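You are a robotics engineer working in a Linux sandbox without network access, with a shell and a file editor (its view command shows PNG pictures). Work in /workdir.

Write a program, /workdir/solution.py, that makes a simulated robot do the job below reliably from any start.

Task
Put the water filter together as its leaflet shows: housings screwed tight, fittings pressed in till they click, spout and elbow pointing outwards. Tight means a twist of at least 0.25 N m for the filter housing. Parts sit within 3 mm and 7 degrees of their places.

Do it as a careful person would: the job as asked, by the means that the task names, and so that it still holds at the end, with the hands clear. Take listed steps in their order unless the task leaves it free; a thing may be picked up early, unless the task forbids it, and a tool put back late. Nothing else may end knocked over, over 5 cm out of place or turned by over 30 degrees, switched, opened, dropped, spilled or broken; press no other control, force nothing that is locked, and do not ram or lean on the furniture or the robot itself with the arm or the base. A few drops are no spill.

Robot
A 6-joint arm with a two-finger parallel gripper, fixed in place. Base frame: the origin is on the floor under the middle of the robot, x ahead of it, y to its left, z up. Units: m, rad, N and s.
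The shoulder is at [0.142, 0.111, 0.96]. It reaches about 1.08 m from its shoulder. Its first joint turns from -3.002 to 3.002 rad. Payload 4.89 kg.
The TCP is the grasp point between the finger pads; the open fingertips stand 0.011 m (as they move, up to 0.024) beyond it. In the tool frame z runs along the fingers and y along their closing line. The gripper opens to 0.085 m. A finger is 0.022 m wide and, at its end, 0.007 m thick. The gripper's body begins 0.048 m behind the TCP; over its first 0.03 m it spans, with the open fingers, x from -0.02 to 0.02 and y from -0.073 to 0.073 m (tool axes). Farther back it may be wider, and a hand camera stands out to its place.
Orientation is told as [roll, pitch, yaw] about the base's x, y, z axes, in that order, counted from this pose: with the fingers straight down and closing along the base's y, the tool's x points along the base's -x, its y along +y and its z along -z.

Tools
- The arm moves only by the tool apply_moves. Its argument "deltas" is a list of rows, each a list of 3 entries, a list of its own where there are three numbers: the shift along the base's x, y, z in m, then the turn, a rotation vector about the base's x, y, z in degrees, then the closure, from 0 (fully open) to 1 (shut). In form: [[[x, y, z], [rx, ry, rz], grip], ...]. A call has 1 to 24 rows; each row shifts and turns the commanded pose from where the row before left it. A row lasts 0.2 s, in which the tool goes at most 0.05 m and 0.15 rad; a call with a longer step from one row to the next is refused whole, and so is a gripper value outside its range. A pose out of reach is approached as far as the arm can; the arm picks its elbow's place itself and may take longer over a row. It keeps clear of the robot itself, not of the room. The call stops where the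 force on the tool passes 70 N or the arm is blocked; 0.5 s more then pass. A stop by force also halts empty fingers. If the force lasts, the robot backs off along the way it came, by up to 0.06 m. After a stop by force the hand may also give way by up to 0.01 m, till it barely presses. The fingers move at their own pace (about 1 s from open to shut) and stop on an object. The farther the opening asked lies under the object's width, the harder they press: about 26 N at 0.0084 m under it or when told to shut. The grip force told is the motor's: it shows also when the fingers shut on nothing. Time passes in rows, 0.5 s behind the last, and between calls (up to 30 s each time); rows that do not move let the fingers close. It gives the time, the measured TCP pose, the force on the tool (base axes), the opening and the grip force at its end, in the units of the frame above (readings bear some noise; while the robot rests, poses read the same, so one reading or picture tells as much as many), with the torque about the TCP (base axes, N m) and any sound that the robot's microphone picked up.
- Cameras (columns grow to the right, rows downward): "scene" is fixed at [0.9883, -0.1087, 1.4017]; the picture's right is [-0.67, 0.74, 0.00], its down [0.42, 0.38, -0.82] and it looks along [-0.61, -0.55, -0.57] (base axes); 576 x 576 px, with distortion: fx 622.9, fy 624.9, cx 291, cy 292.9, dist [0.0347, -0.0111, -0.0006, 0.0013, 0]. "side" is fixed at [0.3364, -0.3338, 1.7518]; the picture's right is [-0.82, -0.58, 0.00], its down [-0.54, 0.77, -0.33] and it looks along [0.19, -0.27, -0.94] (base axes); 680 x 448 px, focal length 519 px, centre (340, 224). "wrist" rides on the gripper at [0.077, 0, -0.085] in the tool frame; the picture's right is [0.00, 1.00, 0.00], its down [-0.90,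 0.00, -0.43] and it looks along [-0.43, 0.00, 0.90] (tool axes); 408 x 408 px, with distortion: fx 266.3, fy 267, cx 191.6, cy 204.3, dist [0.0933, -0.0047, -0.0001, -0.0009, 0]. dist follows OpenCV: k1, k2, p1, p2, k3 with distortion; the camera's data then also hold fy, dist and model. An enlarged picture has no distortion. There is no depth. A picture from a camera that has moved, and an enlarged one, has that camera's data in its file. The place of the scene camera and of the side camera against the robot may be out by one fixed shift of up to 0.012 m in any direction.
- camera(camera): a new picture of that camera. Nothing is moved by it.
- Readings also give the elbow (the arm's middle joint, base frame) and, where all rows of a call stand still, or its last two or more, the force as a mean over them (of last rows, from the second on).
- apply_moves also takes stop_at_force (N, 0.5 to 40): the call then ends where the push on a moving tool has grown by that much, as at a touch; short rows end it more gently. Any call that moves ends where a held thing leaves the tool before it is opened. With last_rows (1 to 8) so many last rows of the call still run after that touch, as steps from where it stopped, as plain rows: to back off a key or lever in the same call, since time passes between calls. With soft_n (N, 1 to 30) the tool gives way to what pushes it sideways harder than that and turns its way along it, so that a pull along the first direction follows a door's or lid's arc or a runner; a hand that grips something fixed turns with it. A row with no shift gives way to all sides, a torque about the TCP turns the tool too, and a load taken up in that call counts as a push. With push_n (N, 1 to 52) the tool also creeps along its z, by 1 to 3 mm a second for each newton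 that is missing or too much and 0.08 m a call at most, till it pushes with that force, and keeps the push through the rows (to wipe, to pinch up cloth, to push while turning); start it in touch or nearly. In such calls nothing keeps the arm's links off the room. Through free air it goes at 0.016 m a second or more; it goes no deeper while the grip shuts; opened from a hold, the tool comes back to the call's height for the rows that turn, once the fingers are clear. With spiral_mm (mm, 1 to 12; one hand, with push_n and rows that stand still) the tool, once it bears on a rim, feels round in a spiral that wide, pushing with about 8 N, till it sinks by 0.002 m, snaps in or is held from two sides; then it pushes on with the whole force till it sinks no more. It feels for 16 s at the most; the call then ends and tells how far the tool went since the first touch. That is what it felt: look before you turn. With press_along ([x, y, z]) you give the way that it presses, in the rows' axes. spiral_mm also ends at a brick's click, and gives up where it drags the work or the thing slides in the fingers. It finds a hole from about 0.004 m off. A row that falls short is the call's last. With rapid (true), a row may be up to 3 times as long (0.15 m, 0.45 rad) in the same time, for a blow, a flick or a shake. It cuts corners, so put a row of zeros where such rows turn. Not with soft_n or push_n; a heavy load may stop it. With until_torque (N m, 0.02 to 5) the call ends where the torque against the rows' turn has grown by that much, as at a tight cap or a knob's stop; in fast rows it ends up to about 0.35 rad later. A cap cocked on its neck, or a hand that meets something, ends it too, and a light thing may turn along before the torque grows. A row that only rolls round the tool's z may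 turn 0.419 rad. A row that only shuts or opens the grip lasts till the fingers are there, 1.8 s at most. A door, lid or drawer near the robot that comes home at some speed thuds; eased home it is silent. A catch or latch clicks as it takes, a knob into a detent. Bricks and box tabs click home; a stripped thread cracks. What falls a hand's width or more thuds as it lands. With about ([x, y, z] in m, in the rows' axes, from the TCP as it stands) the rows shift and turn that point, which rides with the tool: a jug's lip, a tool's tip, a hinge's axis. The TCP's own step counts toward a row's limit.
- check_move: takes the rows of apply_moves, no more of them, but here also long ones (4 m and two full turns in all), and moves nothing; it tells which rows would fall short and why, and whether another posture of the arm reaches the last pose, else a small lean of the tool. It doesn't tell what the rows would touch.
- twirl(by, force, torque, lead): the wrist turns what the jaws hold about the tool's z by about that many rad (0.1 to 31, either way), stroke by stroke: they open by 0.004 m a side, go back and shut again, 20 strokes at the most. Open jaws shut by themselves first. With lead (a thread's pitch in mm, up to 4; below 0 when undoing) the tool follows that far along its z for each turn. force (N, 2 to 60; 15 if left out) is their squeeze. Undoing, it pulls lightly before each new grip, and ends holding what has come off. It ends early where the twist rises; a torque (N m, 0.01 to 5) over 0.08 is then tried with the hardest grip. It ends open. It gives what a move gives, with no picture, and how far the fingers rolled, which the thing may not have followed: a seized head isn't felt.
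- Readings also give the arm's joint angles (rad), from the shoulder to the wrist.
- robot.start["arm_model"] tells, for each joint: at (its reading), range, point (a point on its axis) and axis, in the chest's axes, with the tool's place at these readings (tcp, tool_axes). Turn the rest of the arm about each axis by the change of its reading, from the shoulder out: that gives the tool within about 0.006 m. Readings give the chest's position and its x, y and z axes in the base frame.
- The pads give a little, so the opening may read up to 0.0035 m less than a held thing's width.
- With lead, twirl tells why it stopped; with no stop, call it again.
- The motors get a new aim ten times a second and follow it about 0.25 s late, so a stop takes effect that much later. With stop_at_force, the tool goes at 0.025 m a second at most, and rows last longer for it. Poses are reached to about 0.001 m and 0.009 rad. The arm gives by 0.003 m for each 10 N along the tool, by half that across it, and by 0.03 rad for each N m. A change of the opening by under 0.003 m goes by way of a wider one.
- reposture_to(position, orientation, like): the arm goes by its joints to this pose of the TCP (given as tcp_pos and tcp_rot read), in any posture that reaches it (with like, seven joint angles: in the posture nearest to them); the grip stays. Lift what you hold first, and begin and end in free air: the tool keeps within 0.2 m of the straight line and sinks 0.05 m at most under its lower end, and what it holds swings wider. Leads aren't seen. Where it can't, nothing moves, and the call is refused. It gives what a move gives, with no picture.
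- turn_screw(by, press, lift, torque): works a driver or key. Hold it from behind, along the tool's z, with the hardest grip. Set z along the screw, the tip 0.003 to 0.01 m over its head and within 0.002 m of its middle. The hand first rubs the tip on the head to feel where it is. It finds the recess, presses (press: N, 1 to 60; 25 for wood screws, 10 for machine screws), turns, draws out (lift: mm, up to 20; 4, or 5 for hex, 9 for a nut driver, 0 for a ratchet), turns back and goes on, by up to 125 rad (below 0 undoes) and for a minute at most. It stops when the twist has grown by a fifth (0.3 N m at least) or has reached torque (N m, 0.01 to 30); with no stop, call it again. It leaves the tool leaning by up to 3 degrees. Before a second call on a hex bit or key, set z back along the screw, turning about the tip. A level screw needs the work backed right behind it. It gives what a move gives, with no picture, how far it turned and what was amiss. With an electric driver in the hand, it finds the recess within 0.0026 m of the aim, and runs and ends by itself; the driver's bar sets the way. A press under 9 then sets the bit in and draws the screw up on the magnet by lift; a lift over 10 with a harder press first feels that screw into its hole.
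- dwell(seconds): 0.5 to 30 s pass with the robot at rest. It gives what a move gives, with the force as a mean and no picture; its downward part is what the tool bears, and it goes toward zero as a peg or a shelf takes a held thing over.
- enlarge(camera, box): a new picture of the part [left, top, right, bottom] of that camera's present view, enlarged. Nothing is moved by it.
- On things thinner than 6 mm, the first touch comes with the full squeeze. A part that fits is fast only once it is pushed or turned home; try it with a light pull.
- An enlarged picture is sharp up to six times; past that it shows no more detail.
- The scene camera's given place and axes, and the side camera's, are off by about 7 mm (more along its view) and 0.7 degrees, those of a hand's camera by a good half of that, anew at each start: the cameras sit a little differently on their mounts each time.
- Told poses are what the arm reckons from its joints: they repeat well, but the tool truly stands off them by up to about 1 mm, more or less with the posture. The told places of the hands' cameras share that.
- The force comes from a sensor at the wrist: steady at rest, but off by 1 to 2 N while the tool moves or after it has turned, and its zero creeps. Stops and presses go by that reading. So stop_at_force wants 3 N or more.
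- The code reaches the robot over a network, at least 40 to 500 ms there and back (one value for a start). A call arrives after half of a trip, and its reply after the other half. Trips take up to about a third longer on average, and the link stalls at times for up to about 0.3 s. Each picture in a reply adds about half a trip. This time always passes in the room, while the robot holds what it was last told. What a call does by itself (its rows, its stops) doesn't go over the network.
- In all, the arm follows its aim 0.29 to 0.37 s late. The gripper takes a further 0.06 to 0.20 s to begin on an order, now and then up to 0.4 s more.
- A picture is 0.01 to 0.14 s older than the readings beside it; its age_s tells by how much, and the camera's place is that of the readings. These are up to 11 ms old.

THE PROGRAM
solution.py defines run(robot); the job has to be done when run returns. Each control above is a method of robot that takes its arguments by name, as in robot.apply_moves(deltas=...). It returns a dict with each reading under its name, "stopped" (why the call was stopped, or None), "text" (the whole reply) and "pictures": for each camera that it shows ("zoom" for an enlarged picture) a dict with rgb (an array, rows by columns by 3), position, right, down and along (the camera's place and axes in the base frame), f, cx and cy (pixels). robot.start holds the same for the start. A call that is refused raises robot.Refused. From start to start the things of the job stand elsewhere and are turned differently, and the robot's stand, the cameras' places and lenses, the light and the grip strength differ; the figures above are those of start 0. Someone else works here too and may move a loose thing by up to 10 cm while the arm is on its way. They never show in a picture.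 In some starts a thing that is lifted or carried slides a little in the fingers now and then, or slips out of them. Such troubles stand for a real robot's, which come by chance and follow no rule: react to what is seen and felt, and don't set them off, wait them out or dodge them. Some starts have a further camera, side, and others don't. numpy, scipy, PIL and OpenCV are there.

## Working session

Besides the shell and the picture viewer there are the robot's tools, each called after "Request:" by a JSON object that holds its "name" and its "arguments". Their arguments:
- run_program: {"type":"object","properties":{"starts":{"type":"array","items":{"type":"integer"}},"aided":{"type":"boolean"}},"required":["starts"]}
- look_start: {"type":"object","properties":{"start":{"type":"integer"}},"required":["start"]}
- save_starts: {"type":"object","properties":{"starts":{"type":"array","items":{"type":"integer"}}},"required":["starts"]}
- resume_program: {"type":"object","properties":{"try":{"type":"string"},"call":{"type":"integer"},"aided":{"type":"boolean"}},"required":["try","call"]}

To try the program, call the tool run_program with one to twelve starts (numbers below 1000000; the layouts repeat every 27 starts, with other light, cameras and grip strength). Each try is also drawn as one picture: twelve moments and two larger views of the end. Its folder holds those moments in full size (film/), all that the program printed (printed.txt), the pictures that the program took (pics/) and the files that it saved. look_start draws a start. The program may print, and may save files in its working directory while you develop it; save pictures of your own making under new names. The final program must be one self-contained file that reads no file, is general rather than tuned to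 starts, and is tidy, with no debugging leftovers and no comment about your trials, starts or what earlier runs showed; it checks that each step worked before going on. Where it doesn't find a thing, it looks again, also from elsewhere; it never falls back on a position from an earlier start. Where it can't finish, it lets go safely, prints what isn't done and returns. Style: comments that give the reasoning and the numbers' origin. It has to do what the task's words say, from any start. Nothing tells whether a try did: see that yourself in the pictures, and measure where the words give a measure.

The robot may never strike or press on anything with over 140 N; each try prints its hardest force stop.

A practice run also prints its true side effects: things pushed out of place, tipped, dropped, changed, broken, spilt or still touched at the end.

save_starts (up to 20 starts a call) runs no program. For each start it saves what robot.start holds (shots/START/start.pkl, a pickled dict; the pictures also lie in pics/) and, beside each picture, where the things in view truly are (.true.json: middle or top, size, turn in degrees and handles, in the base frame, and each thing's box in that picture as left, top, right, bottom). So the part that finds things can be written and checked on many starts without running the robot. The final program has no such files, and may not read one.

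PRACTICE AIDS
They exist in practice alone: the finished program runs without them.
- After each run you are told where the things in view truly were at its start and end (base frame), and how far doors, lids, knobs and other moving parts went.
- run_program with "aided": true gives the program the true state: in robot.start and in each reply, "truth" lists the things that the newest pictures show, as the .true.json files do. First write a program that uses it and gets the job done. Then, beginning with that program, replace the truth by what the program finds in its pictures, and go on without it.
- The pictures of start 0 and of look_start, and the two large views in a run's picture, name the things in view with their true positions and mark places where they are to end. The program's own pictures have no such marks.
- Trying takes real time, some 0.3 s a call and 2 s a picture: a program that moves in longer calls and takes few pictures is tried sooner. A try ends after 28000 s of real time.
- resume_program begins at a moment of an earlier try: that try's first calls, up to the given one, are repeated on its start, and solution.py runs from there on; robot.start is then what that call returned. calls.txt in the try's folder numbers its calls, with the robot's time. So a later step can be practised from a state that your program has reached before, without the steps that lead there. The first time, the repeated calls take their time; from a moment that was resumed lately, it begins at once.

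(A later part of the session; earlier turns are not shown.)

```bash
cd /workdir/dev; cat p4_a_bench.py
```

```text
# --------------------------------------------------------------------------
# The bench: where everything is
# --------------------------------------------------------------------------

# The loose things, tall ones first since they hide the others.
LOOSE = [HOUSING] * 3 + list(CARTRIDGES.values()) + [BLOCK, SPOUT, METER, VALVE, STOPPER, ELBOW] \
    + [BUNG] * 3 + [SEAL] * 3
MOVED_BY = 0.10  # how far someone else may move a loose thing
# The workplace in the rack's frame (mm), with +y towards the base: the spots to look
# at, which cover the mat and its rim, and the corner that the next job's board of rods
# takes up. The hand keeps out of that corner even if the board is not made out.
SURVEY = ((-330, 50), (-330, 280), (-50, 300), (230, 280), (230, 50), (-50, 30))
RODS_AT = (-388, 198)
# What the other jobs keep beside the mat, as (x range, y range, top).
FURNITURE = [((-900, -470), (-80, 700), 70), ((-455, -405), (15, 75), 22), ((410, 900), (80, 700), 170)]
# The x ranges in which the leaflets may stand. They lean back from y = 390 on.
LEAFLETS, LEAFLET_FOOT = ((-900, -430), (-350, 225), (400, 900)), 390
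# Levels of support, which is about the share of an outline that the pictures confirm.
# Two thirds leave no doubt, clutter can supply up to 0.4 by chance, and even deep shadow
# leaves a true outline more than a quarter.
CLEAR, FOUND, GONE = 0.65, 0.42, 0.25


class Bench:
    """Keeps the poses of the fixtures and of all loose things up to date."""

    def __init__(self, arm):
        self.arm = arm
        self.base, self.rack, self.rods = Thing(BASE), Thing(RACK), Thing(RODS)
        self.things = [Thing(kind) for kind in LOOSE]
        self.block = self.things[LOOSE.index(BLOCK)]
        self.held = None
        self.refuted = []  # (kind, spot) where a close look showed no such thing
        self.mishaps = []  # tool poses that have led to trouble with the present part

    def known(self, without=()):
        return [thing for thing in [self.base, self.rack, self.rods] + self.things
                if thing.pose is not None and thing is not self.held and thing not in without]

    def lost(self):
        return [thing for thing in self.things if thing.pose is None]

    def loose(self):
        return [thing for thing in self.known() if thing in self.things and not thing.mounted]

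    def neighbours(self, thing, spot):
        """The other loose parts within the hand's width of a spot, nearest first."""
        near = [other for other in self.loose() if other is not thing and other.kind.grips
                and norm((other.centre - spot)[:2]) < 0.13]
        return sorted(near, key=lambda other: norm((other.centre - spot)[:2]))

    def on_top(self, thing, pose):
        """The loose parts that lie on or over a part at that pose."""
        found = []
        for other in self.neighbours(thing, pose[:3, 3]):
            column = Obstacles()
            column.add_thing(other)
            # A seal on its way up catches under any head that it so much as grazes.
            overhangs = thing.kind is SEAL and other.kind.stem and tilt(other.pose) < 150 * DEG
            least = 1 * MM if overhangs else -1.5 * MM
            if other.heights[1] > pose[2, 3] and column.gap(moved_balls(pose, thing.kind.balls)) < least:
                found.append(other)
        return found

    # ---- Moving about

    def furniture(self):
        """Boxes for what stands round the mat, with the leaflets as flights of steps.
        A part that lies level with a leaflet shows that the leaflet ends before it."""
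        boxes = list(FURNITURE)
        for left, right in LEAFLETS:
            for thing in self.loose():
                x, y, _ = place(inv(self.rack.pose) @ thing.pose, thing.kind.solids[0].points).T / MM
                if y.max() > LEAFLET_FOOT + 15 and left < x.mean() < right:
                    left, right = (left, x.min() - 20) if x.mean() > (left + right) / 2 else (x.max() + 20, right)
            boxes += [((left, right), (LEAFLET_FOOT + 15 * k, 700), 30 + 30 * k) for k in range(9)]
        return boxes

    def obstacles(self, without=()):
        """All that is known to be in the hand's way."""
        found = Obstacles()
        for thing in self.known(without):
            found.add_thing(thing)
        if self.rack.pose is not None:
            for (x0, x1), (y0, y1), top in self.furniture():
                found.add(self.rack.pose @ at_mm((x0 + x1) / 2, (y0 + y1) / 2),
                          (x1 - x0) / 2 * MM, (y1 - y0) / 2 * MM, 0, TABLE + top * MM)
        return found

    def whereabouts(self, moved_by=0.0):
        """Where the loose things could be if someone has moved them that far. A lost
        thing could be anywhere, even on a fixture, so it counts as a blanket."""
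        found = Obstacles()
        for thing in self.loose():
            if thing.kind is not SPOUT:
                found.add(frame(thing.centre), 0, 0, moved_by + 30 * MM, thing.heights[1])
        for thing in self.lost():
            found.add(frame(), 1.5, 1.5, 0, TABLE + BLOCK_TOP * MM + thing.kind.height)
        return found

    def way(self, pose, load=None):
        """Rows to a pose, if possible above all that may have been moved, or None."""
        load = hand_balls(self.arm.opening) if load is None else load
        obstacles = self.obstacles()
        for wary in (self.whereabouts(MOVED_BY), self.whereabouts(), None):
            rows = self.arm.route(pose, obstacles, load, wary)
            if rows:
                return rows
        return None

    def go(self, pose, load=None):
        rows = self.way(pose, load)
        stopped = self.arm.follow(rows) if rows else 'found no free way for the arm'
        if stopped:
            raise Trouble(stopped)

    def viewpoints(self, target, distance, slant, unlike):
        """Free tool poses that show a target from that distance, best first. The
        line of sight should be `slant` off the vertical, and the camera should be
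        turned otherwise than in the views `unlike`. Until it is known where the wall
        and its lamps are, the hand stays on the near side of the target."""
        linkage = self.arm.linkage
        now, away = linkage.joints(self.arm.pose), unit((target - linkage.shoulder) * (1, 1, 0))
        ranked = []
        for yaw, pitch in itertools.product(range(0, 360, 15), (37, 25, 12, 0, -12, -25)):
            tool = frame(yaw=yaw * DEG, pitch=pitch * DEG) @ DOWN
            camera = tool @ CAMERA
            sight = camera[:3, :3] @ unit(np.array([0, -0.2, 1]))  # clear of the fingers
            tool = shifted(tool, target - distance * sight - camera[:3, 3])
            angles = linkage.allowed(tool)
            if angles is not None and (linkage.lamp is not None or (tool[:3, 3] - target) @ away < 30 * MM):
                alike = sum(max(0, 0.35 + 0.65 * camera[:3, 0] @ view.axes[:, 0]) ** 2 for view in unlike)
                cost = (abs(math.acos(-sight[2]) - slant) + 0.4 * alike
                        + (0.05 * np.abs(angles - now).max() if now is not None else 0))
                ranked.append((cost, len(ranked), tool, angles))
        obstacles, blanket, hand = self.obstacles(), self.whereabouts(), hand_balls(self.arm.opening)
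        for _, _, tool, angles in sorted(ranked):
            balls = np.vstack(self.arm.body(tool, angles, hand))
            if min(obstacles.gap(balls), blanket.gap(balls), over_table(balls)) > 20 * MM:
                yield tool

    def look(self, target, distance, span=None, slant=0.0, unlike=(), at=None):
        """A picture of a target, `span` wide if that is given, from where most of the
        thing `at` shows. Where no viewpoint is free, it is taken from farther off."""
        others = self.cover(target, [at])
        for least, far in itertools.product((0.7, 0), distance * np.array([1, 1.2, 1.45, 1.75, 2.1])):
            for tool in itertools.islice(self.viewpoints(target, far, slant, unlike), 40):
                if at and 1 - hidden((tool @ CAMERA)[:3, 3], place(at.pose, at.kind.balls[:, :3]),
                                     others).mean() < least:
                    continue
                if self.way(tool):
                    self.go(tool)
                    return self.arm.picture(target, span)
        raise Trouble('found no viewpoint')

    # ---- The first look round

    def guess_base(self):
        """Where the fixed cameras see the base, or else the spot they are aimed at."""
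        pictures = self.arm.robot.start['pictures']
        views = [View(pictures[name]) for name in ('scene', 'side') if name in pictures]
        for view in views:
            pose = find_base(view)
            if pose is not None:
                return pose[:3, 3]
        return views[0].on_level(views[0].middle, TABLE)

    def find_fixtures(self):
        """Find the base and the rack from high up; returns the views taken."""
        guess = self.guess_base()
        for spot in np.vstack([guess, guess + circle(200, 0, count=6)]):
            views = [self.look(spot, 0.48)]
            self.base.pose = find_base(views[0])
            if self.base.pose is not None:
                break
        else:
            raise Trouble('found no filter base')
        for _ in range(4):
            views.append(self.look(self.base.pose[:3, 3], 0.48, unlike=views))
            self.rack.pose = find_rack(views, self.base.pose)
            if self.rack.pose is not None:
                self.arm.linkage.lamp = place(self.rack.pose, LAMP_AT)
                return views
        raise Trouble('found no rack')

    def survey_views(self, shift=(0, 0), distance=0.40):
        views = []
        for spot in np.add(SURVEY, shift):
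            views.append(self.look(place(self.rack.pose, (*spot * MM, 0)), distance, unlike=views[-1:]))
        return views

    def tune_camera(self, views):
        arm = self.arm
        arm.mount, self.base.pose = calibrate(views, self.base.pose, posed(self.loose()))
        for view in views:
            view.correct(arm.mount, view.gains)
        arm.gains = white_gains(views, self.base.pose)
        for view in views:
            view.correct(arm.mount, arm.gains)
        self.rack.pose = self.weigh(views, RACK, self.rack.pose, [self.rack], span=25 * MM)[1]

    def explore(self):
        """Find everything, and calibrate the hand camera on the base."""
        views = self.find_fixtures() + self.survey_views()
        self.tune_camera(views)
        corner = self.rack.pose @ at_mm(*RODS_AT)
        score, pose = self.weigh(views, RODS, corner, span=50 * MM)
        self.rods.pose = pose if score > GONE else corner
        self.search(self.whole_plan(views), closely=False)
        # Views from nearer by tell a shift of the camera from a tilt.
        near = []
        for _ in range(3):
            near.append(self.look(self.base.centre, 0.22, slant=15 * DEG, unlike=near))
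        self.tune_camera(views + near)
        self.search(self.whole_plan(views))
        self.recover()

    def follow_base(self):
        """Find the base anew, since it is free to slide, and take the mounted parts along."""
        base, views = self.base, []
        for _ in range(2):
            views.append(self.look(base.centre, 0.27, 0.33, 12 * DEG, views, base))
        score, pose = self.weigh(views, BASE, base.pose, [base], span=20 * MM)
        if score < FOUND:
            views.append(self.look(base.centre, 0.40))
            seed = find_base(views[-1])
            score, pose = self.weigh(views, BASE, base.pose if seed is None else seed, [base], span=20 * MM)
        if score > FOUND:
            motion = pose @ inv(base.pose)
            for thing in [base] + [thing for thing in self.things if thing.mounted]:
                thing.pose = motion @ thing.pose

    # ---- Finding things

    def cover(self, spot, without=()):
        """The solids that may hide something at a spot, from up to 55 degrees off the vertical."""
        return posed(thing for thing in self.known(without) if norm((thing.centre - spot)[:2])
                     < thing.kind.radius + max(0.12, 1.4 * (thing.heights[1] - spot[2])))

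    def weigh(self, views, kind, seed, without=(), sigma=ON_FLAT, span=4 * MM):
        """The support for a thing near a seed pose and its fitted pose, from the
        views that show it best."""
        middle = place(seed, kind.centre)
        others = self.cover(middle, without)
        shares = [outline(view, kind, seed, others)[2] * view.scale(middle) ** 0.3
                  if view.inside(view.project(middle), -20) else 0 for view in views]
        chosen = [views[index] for index in np.argsort(shares)[::-1][:4] if shares[index] > 0.4 * max(shares)]
        if not chosen:
            return 0.0, seed
        pose = slide(chosen[0], kind, seed, span, others)[1]
        pose = refine(chosen, kind, pose, sigma, others, (6, 4, 3, 2))
        return support(chosen, kind, pose, others), pose

    def sunk(self, kind, pose):
        """Points of a thing at a pose, and how deep they would be in the bench or a fixture.
        The stem of a standing part is left out, since it may be in a hole."""
        fixtures = Obstacles()
        for thing in self.known([thing for thing in self.loose() if thing is not self.block]):
            fixtures.add_thing(thing)
        points = kind.balls[:, :3]
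        if kind.stem and stands(pose):
            points = np.vstack([points[points[:, 2] > kind.stem], kind.stem * UP])
        points = place(pose, points)
        return points, fixtures.sunk(points)

    def propped(self, kind, pose):
        """How a long thing would lie if one end of it is on a low fixture: tipped so that
        all of it is borne and its middle is as low as can be. A list of one pose, or none."""
        points, depths = self.sunk(kind, pose)
        if not 3 * MM < depths.max() < (BLOCK_TOP + 5) * MM:
            return []
        middle = points.mean(axis=0)
        plane = np.column_stack([np.ones(len(points)), (points - middle)[:, :2]])
        rise, along_x, along_y = linprog((1, 0, 0), -plane, -depths, bounds=(-0.4, 0.4)).x
        return [twist(rise * UP, (along_y, -along_x, 0), middle) @ pose]

    def lodgings(self, kind, pose):
        """The poses in which a thing that seems to rest there on the bench may truly
        be: on the bench, on a fixture, or hung by its shoulder in a hole or on an edge."""
        pose = shifted(pose, (TABLE - place(pose, kind.points)[:, 2].min()) * UP)
        if kind.radius > 40 * MM and abs(pose[2, 2]) < 0.5:
            return [pose] + self.propped(kind, pose)
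        for fixture in self.known([thing for thing in self.things if thing is not self.block]):
            half_x, half_y, top = fixture.kind.solids[0].points.max(axis=0)
            x, y, _ = place(inv(fixture.pose), place(pose, kind.centre))
            outside = max(abs(x) - half_x, abs(y) - half_y)
            if outside > 12 * MM or fixture.kind is kind:
                continue
            if kind is BLOCK or fixture is self.base and any(
                    math.hypot(x / MM - u, y / MM - v) < radius
                    for sites, radius in ((NECKS, 24), (PORTS, 13)) for u, v in sites.values()):
                return []
            lifts = [lift for lift, may in ((0.0, outside > -4 * MM), (top, outside < 4 * MM)) if may]
            if kind.stem and tilt(pose) < 0.1 and (outside > 0 or fixture is not self.base):
                lifts.append(top - kind.stem)
            return [shifted(pose, lift * UP) for lift in lifts]
        return [pose]

    def candidates(self, plan, kind, count, without=()):
        """(support, pose) of the likeliest things of a kind in a plan, best first."""
        attitudes = kind.attitudes[kind is SPOUT:]  # the spout cannot stand by itself
        seeds = [pose for attitude in attitudes for seed in plan.seeds(kind, attitude, count)
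                 for pose in self.lodgings(kind, seed)]
        found = [self.weigh(plan.views, kind, seed, without) for seed in seeds]
        if kind is SPOUT and self.block.pose is not None:
            found += self.leanings(plan.views, place(self.block.pose, BLOCK_TOP * MM * UP), without)
        return sorted(found, key=lambda entry: -entry[0])

    def strays(self, views, kind):
        """(support, pose) of the likeliest places where a thing may have fallen on the base,
        best first. There it can lean at any slant, on the bench, the plate, a neck or a cartridge."""
        if kind.is_round:
            attitudes = [(pitch, 0) for pitch in range(0, 181 if ON_HEAD in kind.attitudes else 91, 30)]
        else:
            attitudes = [ON_SIDE, (-90, 0), *itertools.product((-45, 0, 45), range(0, 360, 45))]
        found = []
        for level in (0, PLATE_TOP, 45) + (NECK_TOP + CARTRIDGE_TOP - 5,) * (kind is BUNG):
            plan = Plan(views, self.base.pose @ at_mm(0, 0, level), 0.16 + kind.radius, 0.09 + kind.radius)
            seeds = [seed for attitude in attitudes for seed in plan.seeds(kind, attitude, 1 + LOOSE.count(kind))]
            found += [self.weigh(views, kind, seed, sigma=FREE) for seed in seeds
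                      if not self.ruled_out(kind, seed, slack=12 * MM)]
        return sorted((entry for entry in found if not self.ruled_out(kind, entry[1])), key=lambda entry: -entry[0])

    def whole_plan(self, views, shift=(0, 0)):
        return Plan(views, self.rack.pose @ at_mm(-60, 170) @ at_mm(*shift), 0.50, 0.28)

    def ruled_out(self, kind, pose, without=(), slack=6 * MM):
        """Whether a pose is sunk in a fixture, afloat in the air, or taken by something else.
        What seems to stand on its head over a hole of the rack has the same outline as
        what hangs in that hole."""
        balls = moved_balls(pose, kind.balls)
        if kind.grips and (self.sunk(kind, pose)[1].max() > slack
                           or over_table(balls) > slack and self.obstacles(without).gap(balls) > slack):
            return True
        middle = place(pose, kind.centre)
        x, y, _ = place(inv(self.rack.pose), middle) / MM
        if tilt(pose) > 160 * DEG and any(math.hypot(x - hole, y) < 4 for hole in WIDE_HOLES + NARROW_HOLES):
            return True
        if any(x0 < x < x1 and y0 < y < y1 for (x0, x1), (y0, y1), _ in FURNITURE):
            return True
        for thing in self.known([self.base, self.rack, self.rods, *without]):
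            nested = kind is not thing.kind and ({kind, thing.kind} & {SEAL, BLOCK, SPOUT}
                                                 or kind is HOUSING and thing.mounted)
            if not nested and norm(thing.centre - middle) < 0.45 * (kind.radius + thing.kind.radius):
                return True
        return False

    def search(self, plan, closely=True, fallen=False):
        """Give the lost things the best places that a plan shows for them. `closely`
        takes in doubtful places too, and has every place stand up to a close look.
        The spout always gets one: it is the tallest part and the faintest."""
        for kind in dict.fromkeys(thing.kind for thing in self.lost()):
            wanted = [thing for thing in self.lost() if thing.kind is kind]
            places = self.candidates(plan, kind, 3 + LOOSE.count(kind))
            clear = [pose for score, pose in places if score > CLEAR and not self.ruled_out(kind, pose)]
            if fallen and kind not in (BLOCK, SPOUT) and not clear:
                places = sorted(places + self.strays(plan.views, kind)[:6], key=lambda entry: -entry[0])
            for score, pose in places:
                middle = place(pose, kind.centre)
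                refuted = any(other is kind and norm(spot - middle) < 12 * MM for other, spot in self.refuted)
                if wanted and score > (GONE if closely and not refuted else FOUND) and not self.ruled_out(kind, pose):
                    wanted[-1].pose = self.study(Thing(kind, pose)) if closely or kind is SPOUT else pose
                    if wanted[-1].pose is None:
                        self.refuted.append((kind, middle))
                    else:
                        wanted.pop()

    def check(self, views):
        """Mark as lost the loose things that the views should show but do not, and return
        them. One that has been missed twice is taken to be just hard to see."""
        missing = []
        for thing in self.loose():
            others = self.cover(thing.centre, [thing])
            showing = [view for view in views if view.inside(view.project(thing.centre))
                       and unit(view.eye - thing.centre)[2] > math.cos(55 * DEG)
                       and outline(view, thing.kind, thing.pose, others)[2] > 0.6]
            if showing and thing.missed < 2 and self.weigh(showing, thing.kind, thing.pose, [thing])[0] < GONE:
                thing.was_at, thing.pose = thing.centre, None
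                thing.missed += 1
                missing.append(thing)
        return missing

    def recover(self, needed=None):
        """Find whatever has newly got lost or is `needed`: about its last place, then all
        over the bench and the next one, then from other viewpoints. Its neighbours are
        checked too, since a fall may have upset them."""
        if not any(thing.was_at is not None or needed in (None, thing.kind) for thing in self.lost()):
            return
        for thing in self.lost():
            if thing.pose is None and thing.was_at is not None:
                spot, views = np.append(thing.was_at[:2], TABLE), []
                for _ in range(2):
                    views.append(self.look(spot, 0.30, slant=12 * DEG, unlike=views))
                self.check(views)
                self.search(Plan(views, frame(spot), 0.17, 0.17), fallen=True)
        for shift, distance in (((-60, 40), 0.36), ((260, -90), 0.36), ((60, -50), 0.33), ((0, 0), 0.33)):
            if self.lost():
                views = self.survey_views(shift, distance)
                self.check(views)
                self.search(self.whole_plan(views, shift), fallen=True)
        for thing in self.lost():
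            thing.was_at = None
        self.refuted = []

    def confirm(self, thing):
        thing.was_at, thing.pose = thing.centre, self.study(thing)
        if thing.pose is None:
            raise Trouble(f'the {thing.kind.name} is not where it was')

    def guesses(self, views, thing):
        """(support, pose) from trying each rest at each turn, about where a thing seems to be."""
        kind, others, found = thing.kind, self.cover(thing.centre, [thing]), []
        for rest in kind.rests:
            yaws = [0] if kind.is_round and abs(rest[2, 2]) > 0.99 else range(0, 360, 20)
            tries = [slide(view, kind, pose, 12 * MM, others) for yaw in yaws for view in views
                     for pose in self.lodgings(kind, frame(thing.centre, yaw * DEG) @ rest)]
            tries.sort(key=lambda entry: -entry[0])
            found += [self.weigh(views, kind, pose, [thing]) for _, pose in tries[:4]]
        return found

    def leanings(self, views, rim, without):
        """(support, pose) of the spout as it may stand in a hole with that rim. Its bow is
        sought at each turn, which tells how it leans; its own weight tips it by up to 10 degrees."""
        tries, pivot = [], STEM * MM * UP
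        for yaw, pitch in itertools.product(range(0, 360, 10), (1, 8)):
            pose = frame(rim, yaw * DEG, pitch * DEG) @ frame(-pivot)
            for view in views:
                score, seen = slide(view, SPOUT_BOW, pose, 25 * MM)
                tries.append((score, swung(pose, pivot, SPOUT_BOW.centre[2] * UP, (seen - pose)[:3, 3])))
        poses = [pose for _, pose in sorted(tries, key=lambda entry: -entry[0])[:30]]
        poses.sort(key=lambda pose: -sum(slide(view, SPOUT, pose, 2 * MM)[0] for view in views))
        return [self.weigh(views, SPOUT, pose, without, LEANING, 0) for pose in poses[:6]]

    def study(self, thing):
        """A thing's exact pose from two close-ups, or None if they do not show it there."""
        kind, middle = thing.kind, thing.centre
        span, views = 2.6 * kind.radius + 40 * MM, []
        for _ in range(2):
            views.append(self.look(middle, 0.19 + kind.radius, span, 22 * DEG, views, at=thing))
        plan = Plan(views, frame((*middle[:2], thing.heights[0])), 0.5 * span, 0.5 * span, span / 110)

        def possible(entries):
            return sorted((entry for entry in entries if not self.ruled_out(kind, entry[1], [thing])
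                           and norm(place(entry[1], kind.centre) - middle) < kind.radius + 15 * MM),
                          key=lambda entry: -entry[0])

        found = possible(self.candidates(plan, kind, 2, [thing]) + [self.weigh(views, kind, thing.pose, [thing])])
        if kind is SPOUT and stands(thing.pose):
            found += self.leanings(views, place(thing.pose, STEM * MM * UP), [thing])
        elif not found or found[0][0] < CLEAR:
            found += self.guesses(views, thing)
        for _, flat in possible(found)[:4]:
            # The arm's error of 1 mm at each viewpoint shows as a small false height.
            score, pose = self.weigh(views, kind, flat, [thing], ABOUT_FLAT, 0)
            if abs(pose[2, 3] - flat[2, 3]) < 2.5 * MM:
                found.append((score, shifted(pose, (flat[2, 3] - pose[2, 3]) * UP)))
            # It may also lean on something, if that explains the pictures clearly better.
            in_hole = kind is SPOUT and stands(flat)
            score, pose = self.weigh(views, kind, flat, [thing], LEANING if in_hole else PROPPED, 0)
            before, after = place(flat, kind.points)[:, 2], place(pose, kind.points)[:, 2]
            if in_hole or all(abs(flat[2, 2] - rest[2, 2]) > 1e-5 for rest in kind.rests):
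                found.append((score, pose))
            elif np.abs(after - before).max() > 2.5 * MM and after.min() > TABLE - 1 * MM:
                found.append((score - 0.06, pose))
        return next((pose for score, pose in possible(found) if score > FOUND), None)
```

```bash
cd /workdir/dev; cat p3_arm.py; cat t_drop.py
```

```text
# --------------------------------------------------------------------------
# The hand and the arm
# --------------------------------------------------------------------------

FULL_OPEN = 0.0853
DOWN = np.diag([-1.0, 1.0, -1.0, 1.0])  # the tool's axes with the fingers straight down
# The hand camera in the tool frame, as the task gives it: its columns are the
# picture's right, its down and its line of sight.
CAMERA = frame((0.077, 0, -0.0844), pitch=-25.44 * DEG) @ frame(yaw=90 * DEG)
PAD_HALF, PAD_LENGTH = 11 * MM, 37.5 * MM
# Two lamps hang on the wall over the leaflet. A radius of 0.175 m takes in their shades,
# and 0.035 m are added because their place is reckoned in the rack's frame.
LAMP_AT, LAMP_RADIUS = (-0.21, 0.555, 0.56), 0.21


def fingertip(opening):
    """How far the fingertips stand beyond the TCP. They swing on links of 57 mm,
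    from 24 mm when shut to 11 mm when open."""
    return 24 * MM - (57 * MM - math.sqrt((57 * MM) ** 2 - (opening / 2 - 5.5 * MM) ** 2))


def finger_pieces(opening):
    """Corner points (mm) of one finger, and the (y, z) ends of its two links."""
    inner, tip = opening / 2 / MM, fingertip(opening) / MM
    driver = (np.interp(opening, (0, 0.043, 0.085), (55, 63, 64)),
              np.interp(opening, (0, 0.043, 0.085), (-64, -74, -86)))
    knuckle, heel = (inner + 6, tip - 43), (inner + 21, tip - 50)
    return inner, tip, [(knuckle, (12.7, -78), 13), (heel, driver, 7), (knuckle, heel, 7)]


@lru_cache(maxsize=None)
def hand_balls(opening):
    """The hand as balls (x, y, z, radius) in the tool frame, measured from
    pictures. The bulky pieces carry a margin of 3 mm in their radius."""
    inner, tip, links = finger_pieces(opening)
    across = (-11, -5.5, 0, 5.5, 11)
    pieces = [(lattice(across, (inner, inner + 7.5), tip - np.arange(0, 38, 6.2)), 0),
              (lattice(across, (inner + 13.5,), tip - np.arange(6, 44, 6.2)), 0)]
    for start, end, half in links:
        pieces += [(lattice((-half, 0, half), (y,), (z,)), 8)
                   for y, z in np.linspace(start, end, 3 if start[1] - end[1] < 10 else 6)]
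    pieces += [(points * (1, -1, 1), radius) for points, radius in pieces]
    pieces += [(lattice((-12, 0, 12), (-16, -8, 0, 8, 16), (-53,)), 4),  # palm
               (lattice((-10, 10), (-30, 30), (-70, -84)), 12),
               (circle(30, -105, count=12), 11),
               (lattice((0,), (0,), range(-135, -261, -25)), 43),  # body and flange
               (lattice((-54, -42), (-16, 0, 16), (-86, -103, -120)), 6),  # cable box
               (lattice((50, 62), (0,), (-108,)), 11),  # camera and its bracket
               (place(CAMERA, lattice((-11, 0, 11), (-11, 0, 11), (-24, -12, -1))), 6)]
    return np.vstack([np.column_stack([points, np.full(len(points), radius * MM)])
                      for points, radius in pieces])


@lru_cache(maxsize=None)
def sweep(width, play, back=0.0):
    """The hand's balls when it grips that width, is open by the play, and has backed out."""
    opened = hand_balls(width + 2 * play)
    return np.unique(np.vstack([hand_balls(width), opened, opened - (0, 0, back, 0)]), axis=0)


@lru_cache(maxsize=None)
def hand_solids(opening):
    """The fingers and their links as solids, for what they hide from the camera."""
    inner, tip, links = finger_pieces(opening)
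    pieces = [lattice((-12, 12), (inner + 0.5, inner + 14), (tip + 1, tip - 45))]
    pieces += [np.vstack([lattice((-half - 7, half + 7), (y - 6, y + 7), (z - 7, z + 7))
                          for y, z in (start, end)]) for start, end, half in links]
    return [Solid(points * (1, side, 1)) for points in pieces for side in (1, -1)]


class Linkage:
    """Closed-form kinematics of the arm, in the posture that it starts in: three
    parallel joints in an upright plane, then two wrist joints."""

    def __init__(self, start):
        model = start['arm_model']
        points = np.array(model['point']) + start['chest position']
        side, forward = np.array(model['axis'][1]), -np.array(model['axis'][5])
        tcp = np.add(model['tcp'], start['chest position'])
        self.shoulder = points[0]
        flat = [point - side * ((point - points[0]) @ side) for point in points]
        self.upper, self.fore = norm(flat[3] - flat[1]), norm(flat[4] - flat[3])
        self.offset = (points[5] - points[0]) @ side
        self.neck = (points[6] - points[5]) @ forward
        self.hand = (tcp - points[5]) @ np.array(model['tool_axes'])[:, 2]
        self.limits = np.delete(np.array(model['range']), 2, axis=0) + (0.08, -0.08)
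        # check_move reports the robot's own body beyond these, and the hand meeting the
        # forearm. A straighter elbow gives way too easily, and the wrist is singular at 0.
        self.limits[[0, 2, 4]] = (-1.8, 1.9), (0.2, 2.45), (0.35, 2.5)
        self.lamp = None

    def joints(self, pose):
        """The joint angles for a tool pose, or None if it is out of reach."""
        along = pose[:3, 2]
        wrist = pose[:3, 3] - self.hand * along - self.shoulder
        distance = math.hypot(wrist[0], wrist[1])
        if distance < 0.25:
            return None
        pan = heading(wrist) - math.asin(self.offset / distance)
        c, s = math.cos(pan), math.sin(pan)
        ahead, aside = along[0] * c + along[1] * s, along[1] * c - along[0] * s
        pitch = math.atan2(-ahead, -along[2])
        x = wrist[0] * c + wrist[1] * s - self.neck * math.cos(pitch)
        z = wrist[2] + self.neck * math.sin(pitch)
        bend = (x * x + z * z - self.upper ** 2 - self.fore ** 2) / (2 * self.upper * self.fore)
        if abs(bend) > 1:
            return None
        elbow = math.acos(bend)
        lift = math.atan2(x, z) - math.atan2(self.fore * math.sin(elbow), self.upper + self.fore * bend)
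        neck = np.array([c * math.cos(pitch), s * math.cos(pitch), -math.sin(pitch)])
        roll = math.atan2(neck @ pose[:3, 1], -neck @ pose[:3, 0])
        return np.array([pan, lift, elbow, lift + elbow - pitch, math.acos(aside), roll])

    def margin(self, pose, angles):
        """How far a posture lies inside its limits. check_move also has the arm meet the
        body where the upper arm leans back (the sooner the more it is turned left), where
        the forearm ends low and near, and where the tool is drawn far in. The wrist and
        the hand, as balls of 0.09 m, keep off the lamps, which reach upwards from `lamp`."""
        if angles is None:
            return -math.inf
        pan, lift, elbow = angles[:3]
        out = self.upper * math.sin(lift) + self.fore * math.sin(lift + elbow)
        up = self.upper * math.cos(lift) + self.fore * math.cos(lift + elbow)
        margins = [(angles - self.limits[:, 0]).min(), (self.limits[:, 1] - angles).min(),
                   lift + 0.42 - 0.22 * max(0.0, pan), math.hypot(out, up + 0.2) - 0.325,
                   norm((pose[:3, 3] - self.shoulder)[:2]) - 0.27]
        if self.lamp is not None:
            for back in (0.085, self.hand):
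                x, y, z = pose[:3, 3] - back * pose[:3, 2] - self.lamp
                margins.append(math.hypot(x, y, min(z, 0)) - LAMP_RADIUS - 0.09)
        return min(margins)

    def allowed(self, pose, least=0.0):
        """As joints(), but None also where the margin is under `least`."""
        angles = self.joints(pose)
        return angles if self.margin(pose, angles) >= least else None

    def skeleton(self, angles):
        """The elbow, the forearm's end, the wrist's first bend, and two axes."""
        pan, lift, elbow, wrist = angles[:4]
        ahead = np.array([math.cos(pan), math.sin(pan), 0])
        side = np.array([-ahead[1], ahead[0], 0])
        joint = self.shoulder + self.upper * (ahead * math.sin(lift) + UP * math.cos(lift))
        end = joint + self.fore * (ahead * math.sin(lift + elbow) + UP * math.cos(lift + elbow))
        neck = ahead * math.cos(lift + elbow - wrist) - UP * math.sin(lift + elbow - wrist)
        return joint, end, end + self.offset * side, side, neck

    def pose(self, angles):
        _, _, bend, side, neck = self.skeleton(angles)
        along = side * math.cos(angles[4]) - np.cross(neck, side) * math.sin(angles[4])
        across = np.cross(neck, along) * math.sin(angles[5]) - neck * math.cos(angles[5])
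        pose = frame(bend + self.neck * neck + self.hand * along)
        pose[:3, :3] = np.column_stack([across, np.cross(along, across), along])
        return pose

    def balls(self, angles):
        """The forearm and wrist as balls: links of 40 mm radius, with 12 mm to spare."""
        joint, end, bend, side, neck = self.skeleton(angles)
        points = np.vstack([np.linspace(joint, end, 9), np.linspace(end - 0.015 * side, bend, 5),
                            np.linspace(bend - 0.012 * neck, bend + self.neck * neck, 4)])
        return np.column_stack([points, np.full(len(points), 52 * MM)])


class Obstacles:
    """Things on the bench as upright columns with rounded box footprints. Nothing
    overhangs in this model, so a pose that is free stays free when raised."""

    def __init__(self):
        self.rows, self.owners = [], []

    def add(self, pose, half_x, half_y, radius, top, bore=0.0, owner=None):
        yaw = heading(pose[:3, 0])
        self.rows.append((pose[0, 3], pose[1, 3], math.cos(yaw), math.sin(yaw),
                          half_x, half_y, radius, top, bore))
        self.owners.append(owner)

    def add_thing(self, thing):
        for solid in thing.kind.solids:
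            points = place(thing.pose, solid.points)
            top = points[:, 2].max()
            if solid.axis is not None and abs(thing.pose[2, :3] @ solid.axis) > 0.98:
                middle = place(thing.pose, solid.centre)
                radius = norm((points - middle)[:, :2], axis=1).max()
                self.add(frame(middle), 0, 0, radius, top, solid.bore, thing)
            else:
                (x, y), size, angle = cv2.minAreaRect((points[:, :2] / MM).astype(np.float32))
                self.add(at_mm(x, y, yaw=angle * DEG), size[0] * MM / 2, size[1] * MM / 2, 0, top,
                         owner=thing)

    @cached_property
    def table(self):
        return np.array(self.rows, np.float32).reshape(-1, 9)

    def outside(self, points, near=slice(None)):
        """For each column and point, how far the point lies beside it and over it."""
        x, y, cos, sin, half_x, half_y, radius, top, bore = self.table[near].T[:, :, None]
        points = points.astype(np.float32)
        dx, dy = points[:, 0] - x, points[:, 1] - y
        u, v = np.abs(dx * cos + dy * sin) - half_x, np.abs(dy * cos - dx * sin) - half_y
        out = np.hypot(np.maximum(u, 0), np.maximum(v, 0)) + np.minimum(np.maximum(u, v), 0)
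        return np.where(bore > 0, np.maximum(out - radius, bore - out), out - radius), points[:, 2] - top

    def gaps(self, balls):
        """The least distance of the balls from each column, up to 40 mm."""
        x, y, _, _, half_x, half_y, radius, top, _ = self.table.T
        low = (balls[:, :3] - balls[:, 3:]).min(axis=0) - 40 * MM
        high = (balls[:, :3] + balls[:, 3:]).max(axis=0) + 40 * MM
        size = np.hypot(half_x, half_y) + radius
        near = ((top > low[2]) & (x + size > low[0]) & (x - size < high[0])
                & (y + size > low[1]) & (y - size < high[1]))
        gaps = np.full(len(top), 40 * MM)
        if near.any():
            out, over = self.outside(balls, near)
            distance = (np.hypot(np.maximum(out, 0), np.maximum(over, 0))
                        + np.minimum(np.maximum(out, over), 0) - balls[:, 3])
            gaps[near] = np.minimum(distance.min(axis=1), 40 * MM)
        return gaps

    def gap(self, balls):
        return self.gaps(balls).min(initial=40 * MM)

    def sunk(self, points):
        """How far each point would have to rise to rest on the bench or on a column that
        it is well (3 mm) within."""
        out, over = self.outside(points)
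        return np.maximum(np.where(out < -3 * MM, -over, -1).max(axis=0), TABLE - points[:, 2])


def moved_balls(pose, balls):
    return np.column_stack([place(pose, balls[:, :3]), balls[:, 3]])


def over_table(balls):
    return (balls[:, 2] - balls[:, 3]).min() - TABLE


class Arm:
    """Moves the robot and keeps track of the tool's pose.

    The tool follows commanded steps more closely (0.3 mm) than its readings
    tell (0.5 mm), so the pose is the sum of the steps, set right by each hand
    picture, whose camera pose is the finest reading there is."""

    def __init__(self, robot):
        self.robot, self.reply = robot, robot.start
        self.linkage = Linkage(robot.start)
        self.pose = self.measured()
        self.closure = 0.0
        self.mount, self.gains = np.eye(4), np.ones(3)
        self.heard = ''

    def measured(self):
        pose = frame(self.reply['tcp_pos'])
        pose[:3, :3] = Rotation.from_euler('xyz', self.reply['tcp_rot']).as_matrix()
        return pose @ DOWN

    @property
    def opening(self):
        return round(self.reply['opening'], 3)

    def take(self, reply):
        """Note a reply and return why its call was stopped, or None. After a stop the
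        arm's own aim is where it stands."""
        self.reply = reply
        self.heard += ' ' + str(reply.get('heard', ''))
        fell_short = 'out of reach' in reply['text']
        if reply['stopped'] or fell_short:
            self.pose = self.measured()
        if fell_short and not reply['stopped']:
            raise Trouble('the arm does not reach there')
        return reply['stopped']

    def follow(self, poses, **options):
        """Go through the poses, a row each. Returns why it stopped, or None."""
        for first in range(0, len(poses), 24):
            rows = []
            for pose in poses[first:first + 24]:
                rows.append([(pose[:3, 3] - self.pose[:3, 3]).tolist(),
                             (turn_between(self.pose, pose) / DEG).tolist(), self.closure])
                self.pose = pose
            stopped = self.take(self.robot.apply_moves(deltas=rows, **options))
            if stopped:
                return stopped
        return None

    @staticmethod
    def line(start, end, stride=40 * MM):
        """Rows along a straight line, within the limits of 0.05 m and 0.15 rad."""
        shift, turn = end[:3, 3] - start[:3, 3], turn_between(start, end)
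        count = math.ceil(max(norm(shift) / stride, norm(turn) / 0.148, 0.5))
        return [twist(shift * k / count, turn * k / count, start[:3, 3]) @ start
                for k in range(1, count + 1)]

    def swing(self, first, last):
        """Rows along a straight line in joint space, which never leaves the reach."""
        count = 1
        while True:
            poses = [self.linkage.pose(angles) for angles in np.linspace(first, last, count + 1)]
            worst = max(max(norm(b[:3, 3] - a[:3, 3]) / 0.047, norm(turn_between(a, b)) / 0.142)
                        for a, b in zip(poses, poses[1:]))
            if worst <= 1:
                return poses[1:]
            count = max(count + 1, int(count * worst))

    def move(self, pose, stride=40 * MM):
        stopped = self.follow(self.line(self.pose, pose, stride))
        if stopped:
            raise Trouble(stopped)

    def feel(self, pose, force, stride=2 * MM):
        """Go straight towards a pose until the push grows by `force`; True if it did.
        The arm stops 0.25 s late, which adds about 4 N for each millimetre of stride."""
        return bool(self.follow(self.line(self.pose, pose, stride) + [pose] * 2, stop_at_force=force))

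    def set_opening(self, opening):
        """Set the opening that the fingers go to with the next rows."""
        self.closure = float(np.clip(1 - opening / FULL_OPEN, 0, 1))

    def fingers(self, opening):
        self.set_opening(opening)
        self.follow([self.pose])

    def body(self, pose, angles, load):
        """Balls of the hand with its load, and of the arm."""
        return moved_balls(pose, load), self.linkage.balls(angles)

    def raised(self, pose, z):
        """The pose at the height z and its joint angles, moved in or out as far as
        the arm's reach needs it."""
        linkage = self.linkage
        inwards = unit((linkage.shoulder - pose[:3, 3]) * (1, 1, 0))
        least = np.clip(linkage.margin(pose, linkage.joints(pose)), -1, 0) - 0.01
        for pull in sorted(np.arange(-15, 21) * 10 * MM, key=abs):
            high = shifted(pose, (z - pose[2, 3]) * UP + pull * inwards)
            angles = linkage.allowed(high, least)
            if angles is not None:
                return high, angles
        return None, None

    def route(self, goal, obstacles, load, wary=None):
        """Rows that go up, across and down to the goal, no higher than it takes to
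        keep 15 mm from everything, or None. `wary` holds further obstacles that
        count only on the way across."""
        def gap(pose, *sets):
            angles = self.linkage.allowed(pose, least)
            if angles is None:
                return -1.0
            hand, arm = self.body(pose, angles, load)
            return min(over_table(hand), *(found.gap(balls) for found in sets for balls in (hand, arm)))

        def upright_or_free(low, high):
            return (norm((high - low)[:2, 3]) < 1 * MM
                    or all(gap(pose, obstacles) > min(3 * MM, gap(low, obstacles) - 0.5 * MM)
                           for pose in self.line(low, high, 15 * MM)))

        start = self.pose
        # The ends may lie a little outside the limits; the way between them no farther.
        margins = [self.linkage.margin(end, self.linkage.joints(end)) for end in (start, goal)]
        least = np.clip(min(margins), -1, 0) - 0.02
        for z in np.arange(min(start[2, 3], goal[2, 3]), 1.25, 15 * MM):
            (rise, first), (drop, last) = (self.raised(end, max(z, end[2, 3])) for end in (start, goal))
            if rise is None or drop is None:
                continue
            across = self.swing(first, last)
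            checks = [rise, drop] + [self.linkage.pose(angles)
                                     for angles in np.linspace(first, last, 2 * len(across) + 1)]
            if (all(gap(pose, obstacles, wary or obstacles) >= 15 * MM for pose in checks)
                    and upright_or_free(start, rise) and upright_or_free(goal, drop)):
                # Rows of rest keep the lagging arm from cutting corners, and let it settle.
                up = self.line(start, rise) + [rise] if rise[2, 3] - start[2, 3] > 2 * MM else []
                down = [drop] + self.line(drop, goal) if drop[2, 3] - goal[2, 3] > 2 * MM else []
                rows = (up + across + down)[:-1] + [goal] * 3
                return [pose for a, b in zip([start] + rows, rows) for pose in self.line(a, b, 0.0495)]
        return None

    def enlarged(self, x, y, half):
        box = [int(x - half), int(y - half), int(x + half), int(y + half)]
        return self.robot.enlarge(camera='wrist', box=box)['pictures']['zoom']

    def picture(self, target=None, span=None):
        """A hand picture `span` wide about a target. With no span it is the whole
        view, pieced together from four enlarged quarters for their finer detail."""
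        lens = self.robot.start['pictures']['wrist']
        size = lens['rgb'].shape[0]
        if span is None:
            half = size // 4 + 3
            picture = mosaic([self.enlarged(x, y, half) for x in (half, size - half) for y in (half, size - half)])
        else:
            local = place(inv(self.pose @ CAMERA @ self.mount), target)
            middle = np.array([lens['cx'], lens['cy']]) + lens['f'] * local[:2] / local[2]
            half = int(np.clip(lens['f'] * span / local[2], size / 6, size) / 2)
            picture = self.enlarged(*np.clip(middle, half, size - half).astype(int), half)
        view = View(picture, self.mount, self.gains)
        self.pose = view.told @ inv(CAMERA)
        view.hand = [(solid, self.pose) for solid in hand_solids(self.opening)]
        return view
"""kinematic dry run of the recovery for parts lying at random places: t_drop.py seed count kindname..."""
from t_plan import *
import main
class FakeHandler:
    def __init__(s,b): s.b=b; s.log=[]; s.aim=np.eye(4)
    def take(s,t,m): s.t=t; s.move=m; s.log.append(t.kind.name.split()[-1][:4]+'%d(%.0f)'%(m.hold.family[0],m.cost))
    def bring(s): pass
    def set_in(s): pass
    def screw(s): pass
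    def let_go(s,end):
        t=s.t; p=end.pose; t.pose=p
        if t.kind.is_round and 1.8<tilt(p)<2.2: t.pose=frame((*t.centre[:2],TABLE),heading(p[:3,2]))@t.kind.resting(90,0)
    def shove(s,t,tool,stroke): s.log.append('shove'); t.pose=shifted(t.pose,stroke-.004*unit(stroke))
def job_of(b):
    j=Job.__new__(Job); j.bench,j.arm,j.handler=b,b.arm,FakeHandler(b); b.confirm=lambda t:None; b.follow_base=lambda:None; j.inspect=lambda *a:None
    return j
def scene(n,name,rng):
    b=bench_of(n); S=list(steps(b)); idx=rng.choice([i for i,(k,_) in enumerate(S) if name in k.name])
    for k,seat in S[:idx]:
        t=[t for t in b.loose() if t.kind is k][0]; t.pose=shifted(seat.pose,-THREAD*MM*UP*(k is HOUSING)); t.mounted=True
    kind,seat=S[idx]; t=[t for t in b.loose() if t.kind is kind][0]; ob=b.obstacles([t]); start=t.centre
    while True:
        a=start+(seat.pose[:3,3]-start)*rng.uniform(0,.6)+rng.normal(0,.07,3); a[2]=TABLE
        x,y,_=place(inv(b.rack.pose),a)
        if not(-.45<x<.4 and -.075<y<.39): continue
        rests=kind.rests[kind is SPOUT:]; rest=rests[rng.integers(len(rests))] if rng.random()<.3 else kind.lying[rng.integers(len(kind.lying))] if kind.lying else rests[0]
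        if kind.stem and abs(rest[2,2]-1)<.01: continue
        p=frame(a,rng.uniform(0,7))@rest; gap=lambda p:ob.gap(moved_balls(p,kind.balls))
        if gap(p)<0: continue
        if rng.random()<.6:
            d=unit(np.cross(p[:3,2],UP))*rng.choice([-1,1]) if kind.is_round and abs(p[2,2])<.5 else circle(1000,0,count=36)[rng.integers(36)]
            for k in range(60 if kind.is_round else 20):
                q=shifted(p,.002*d)
                if gap(q)<0 or place(inv(b.rack.pose),place(q,kind.centre))[1]<-.075: break
                p=q
        t.pose=p; return b,t,seat
def dry(b,t,seat):
    j=job_of(b); j.choose=lambda k,s:t
    for k in range(8):
        try: j.advance(t.kind,seat)
        except Trouble as e: return False,j.handler.log+[str(e)]
        if seat.filled: return True,j.handler.log
    return False,j.handler.log+['loop']
if __name__=='__main__':
    s0,cnt=int(sys.argv[1]),int(sys.argv[2])
    for name in sys.argv[3:]:
        ok=0; T=time.time()
        for sd in range(s0,s0+cnt):
            rng=np.random.default_rng(sd); n=STARTS[sd%len(STARTS)]; b,t,seat=scene(n,name,rng); info='%s sd%d L%d rack%s d%.2f tilt%.0f'%(name,sd,n,np.round(place(inv(b.rack.pose),t.centre)[:2]*1e3).astype(int),norm((t.centre-b.arm.linkage.shoulder)[:2]),tilt(t.pose)/DEG)
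            t0=time.time(); r,log=dry(b,t,seat); ok+=r
            if not r or 'shove' in log or time.time()-t0>60: print('OK  ' if r else 'FAIL',info,' '.join(log),'%ds'%(time.time()-t0),flush=True)
        print(name,ok,'of',cnt,'%ds'%(time.time()-T),flush=True)
```

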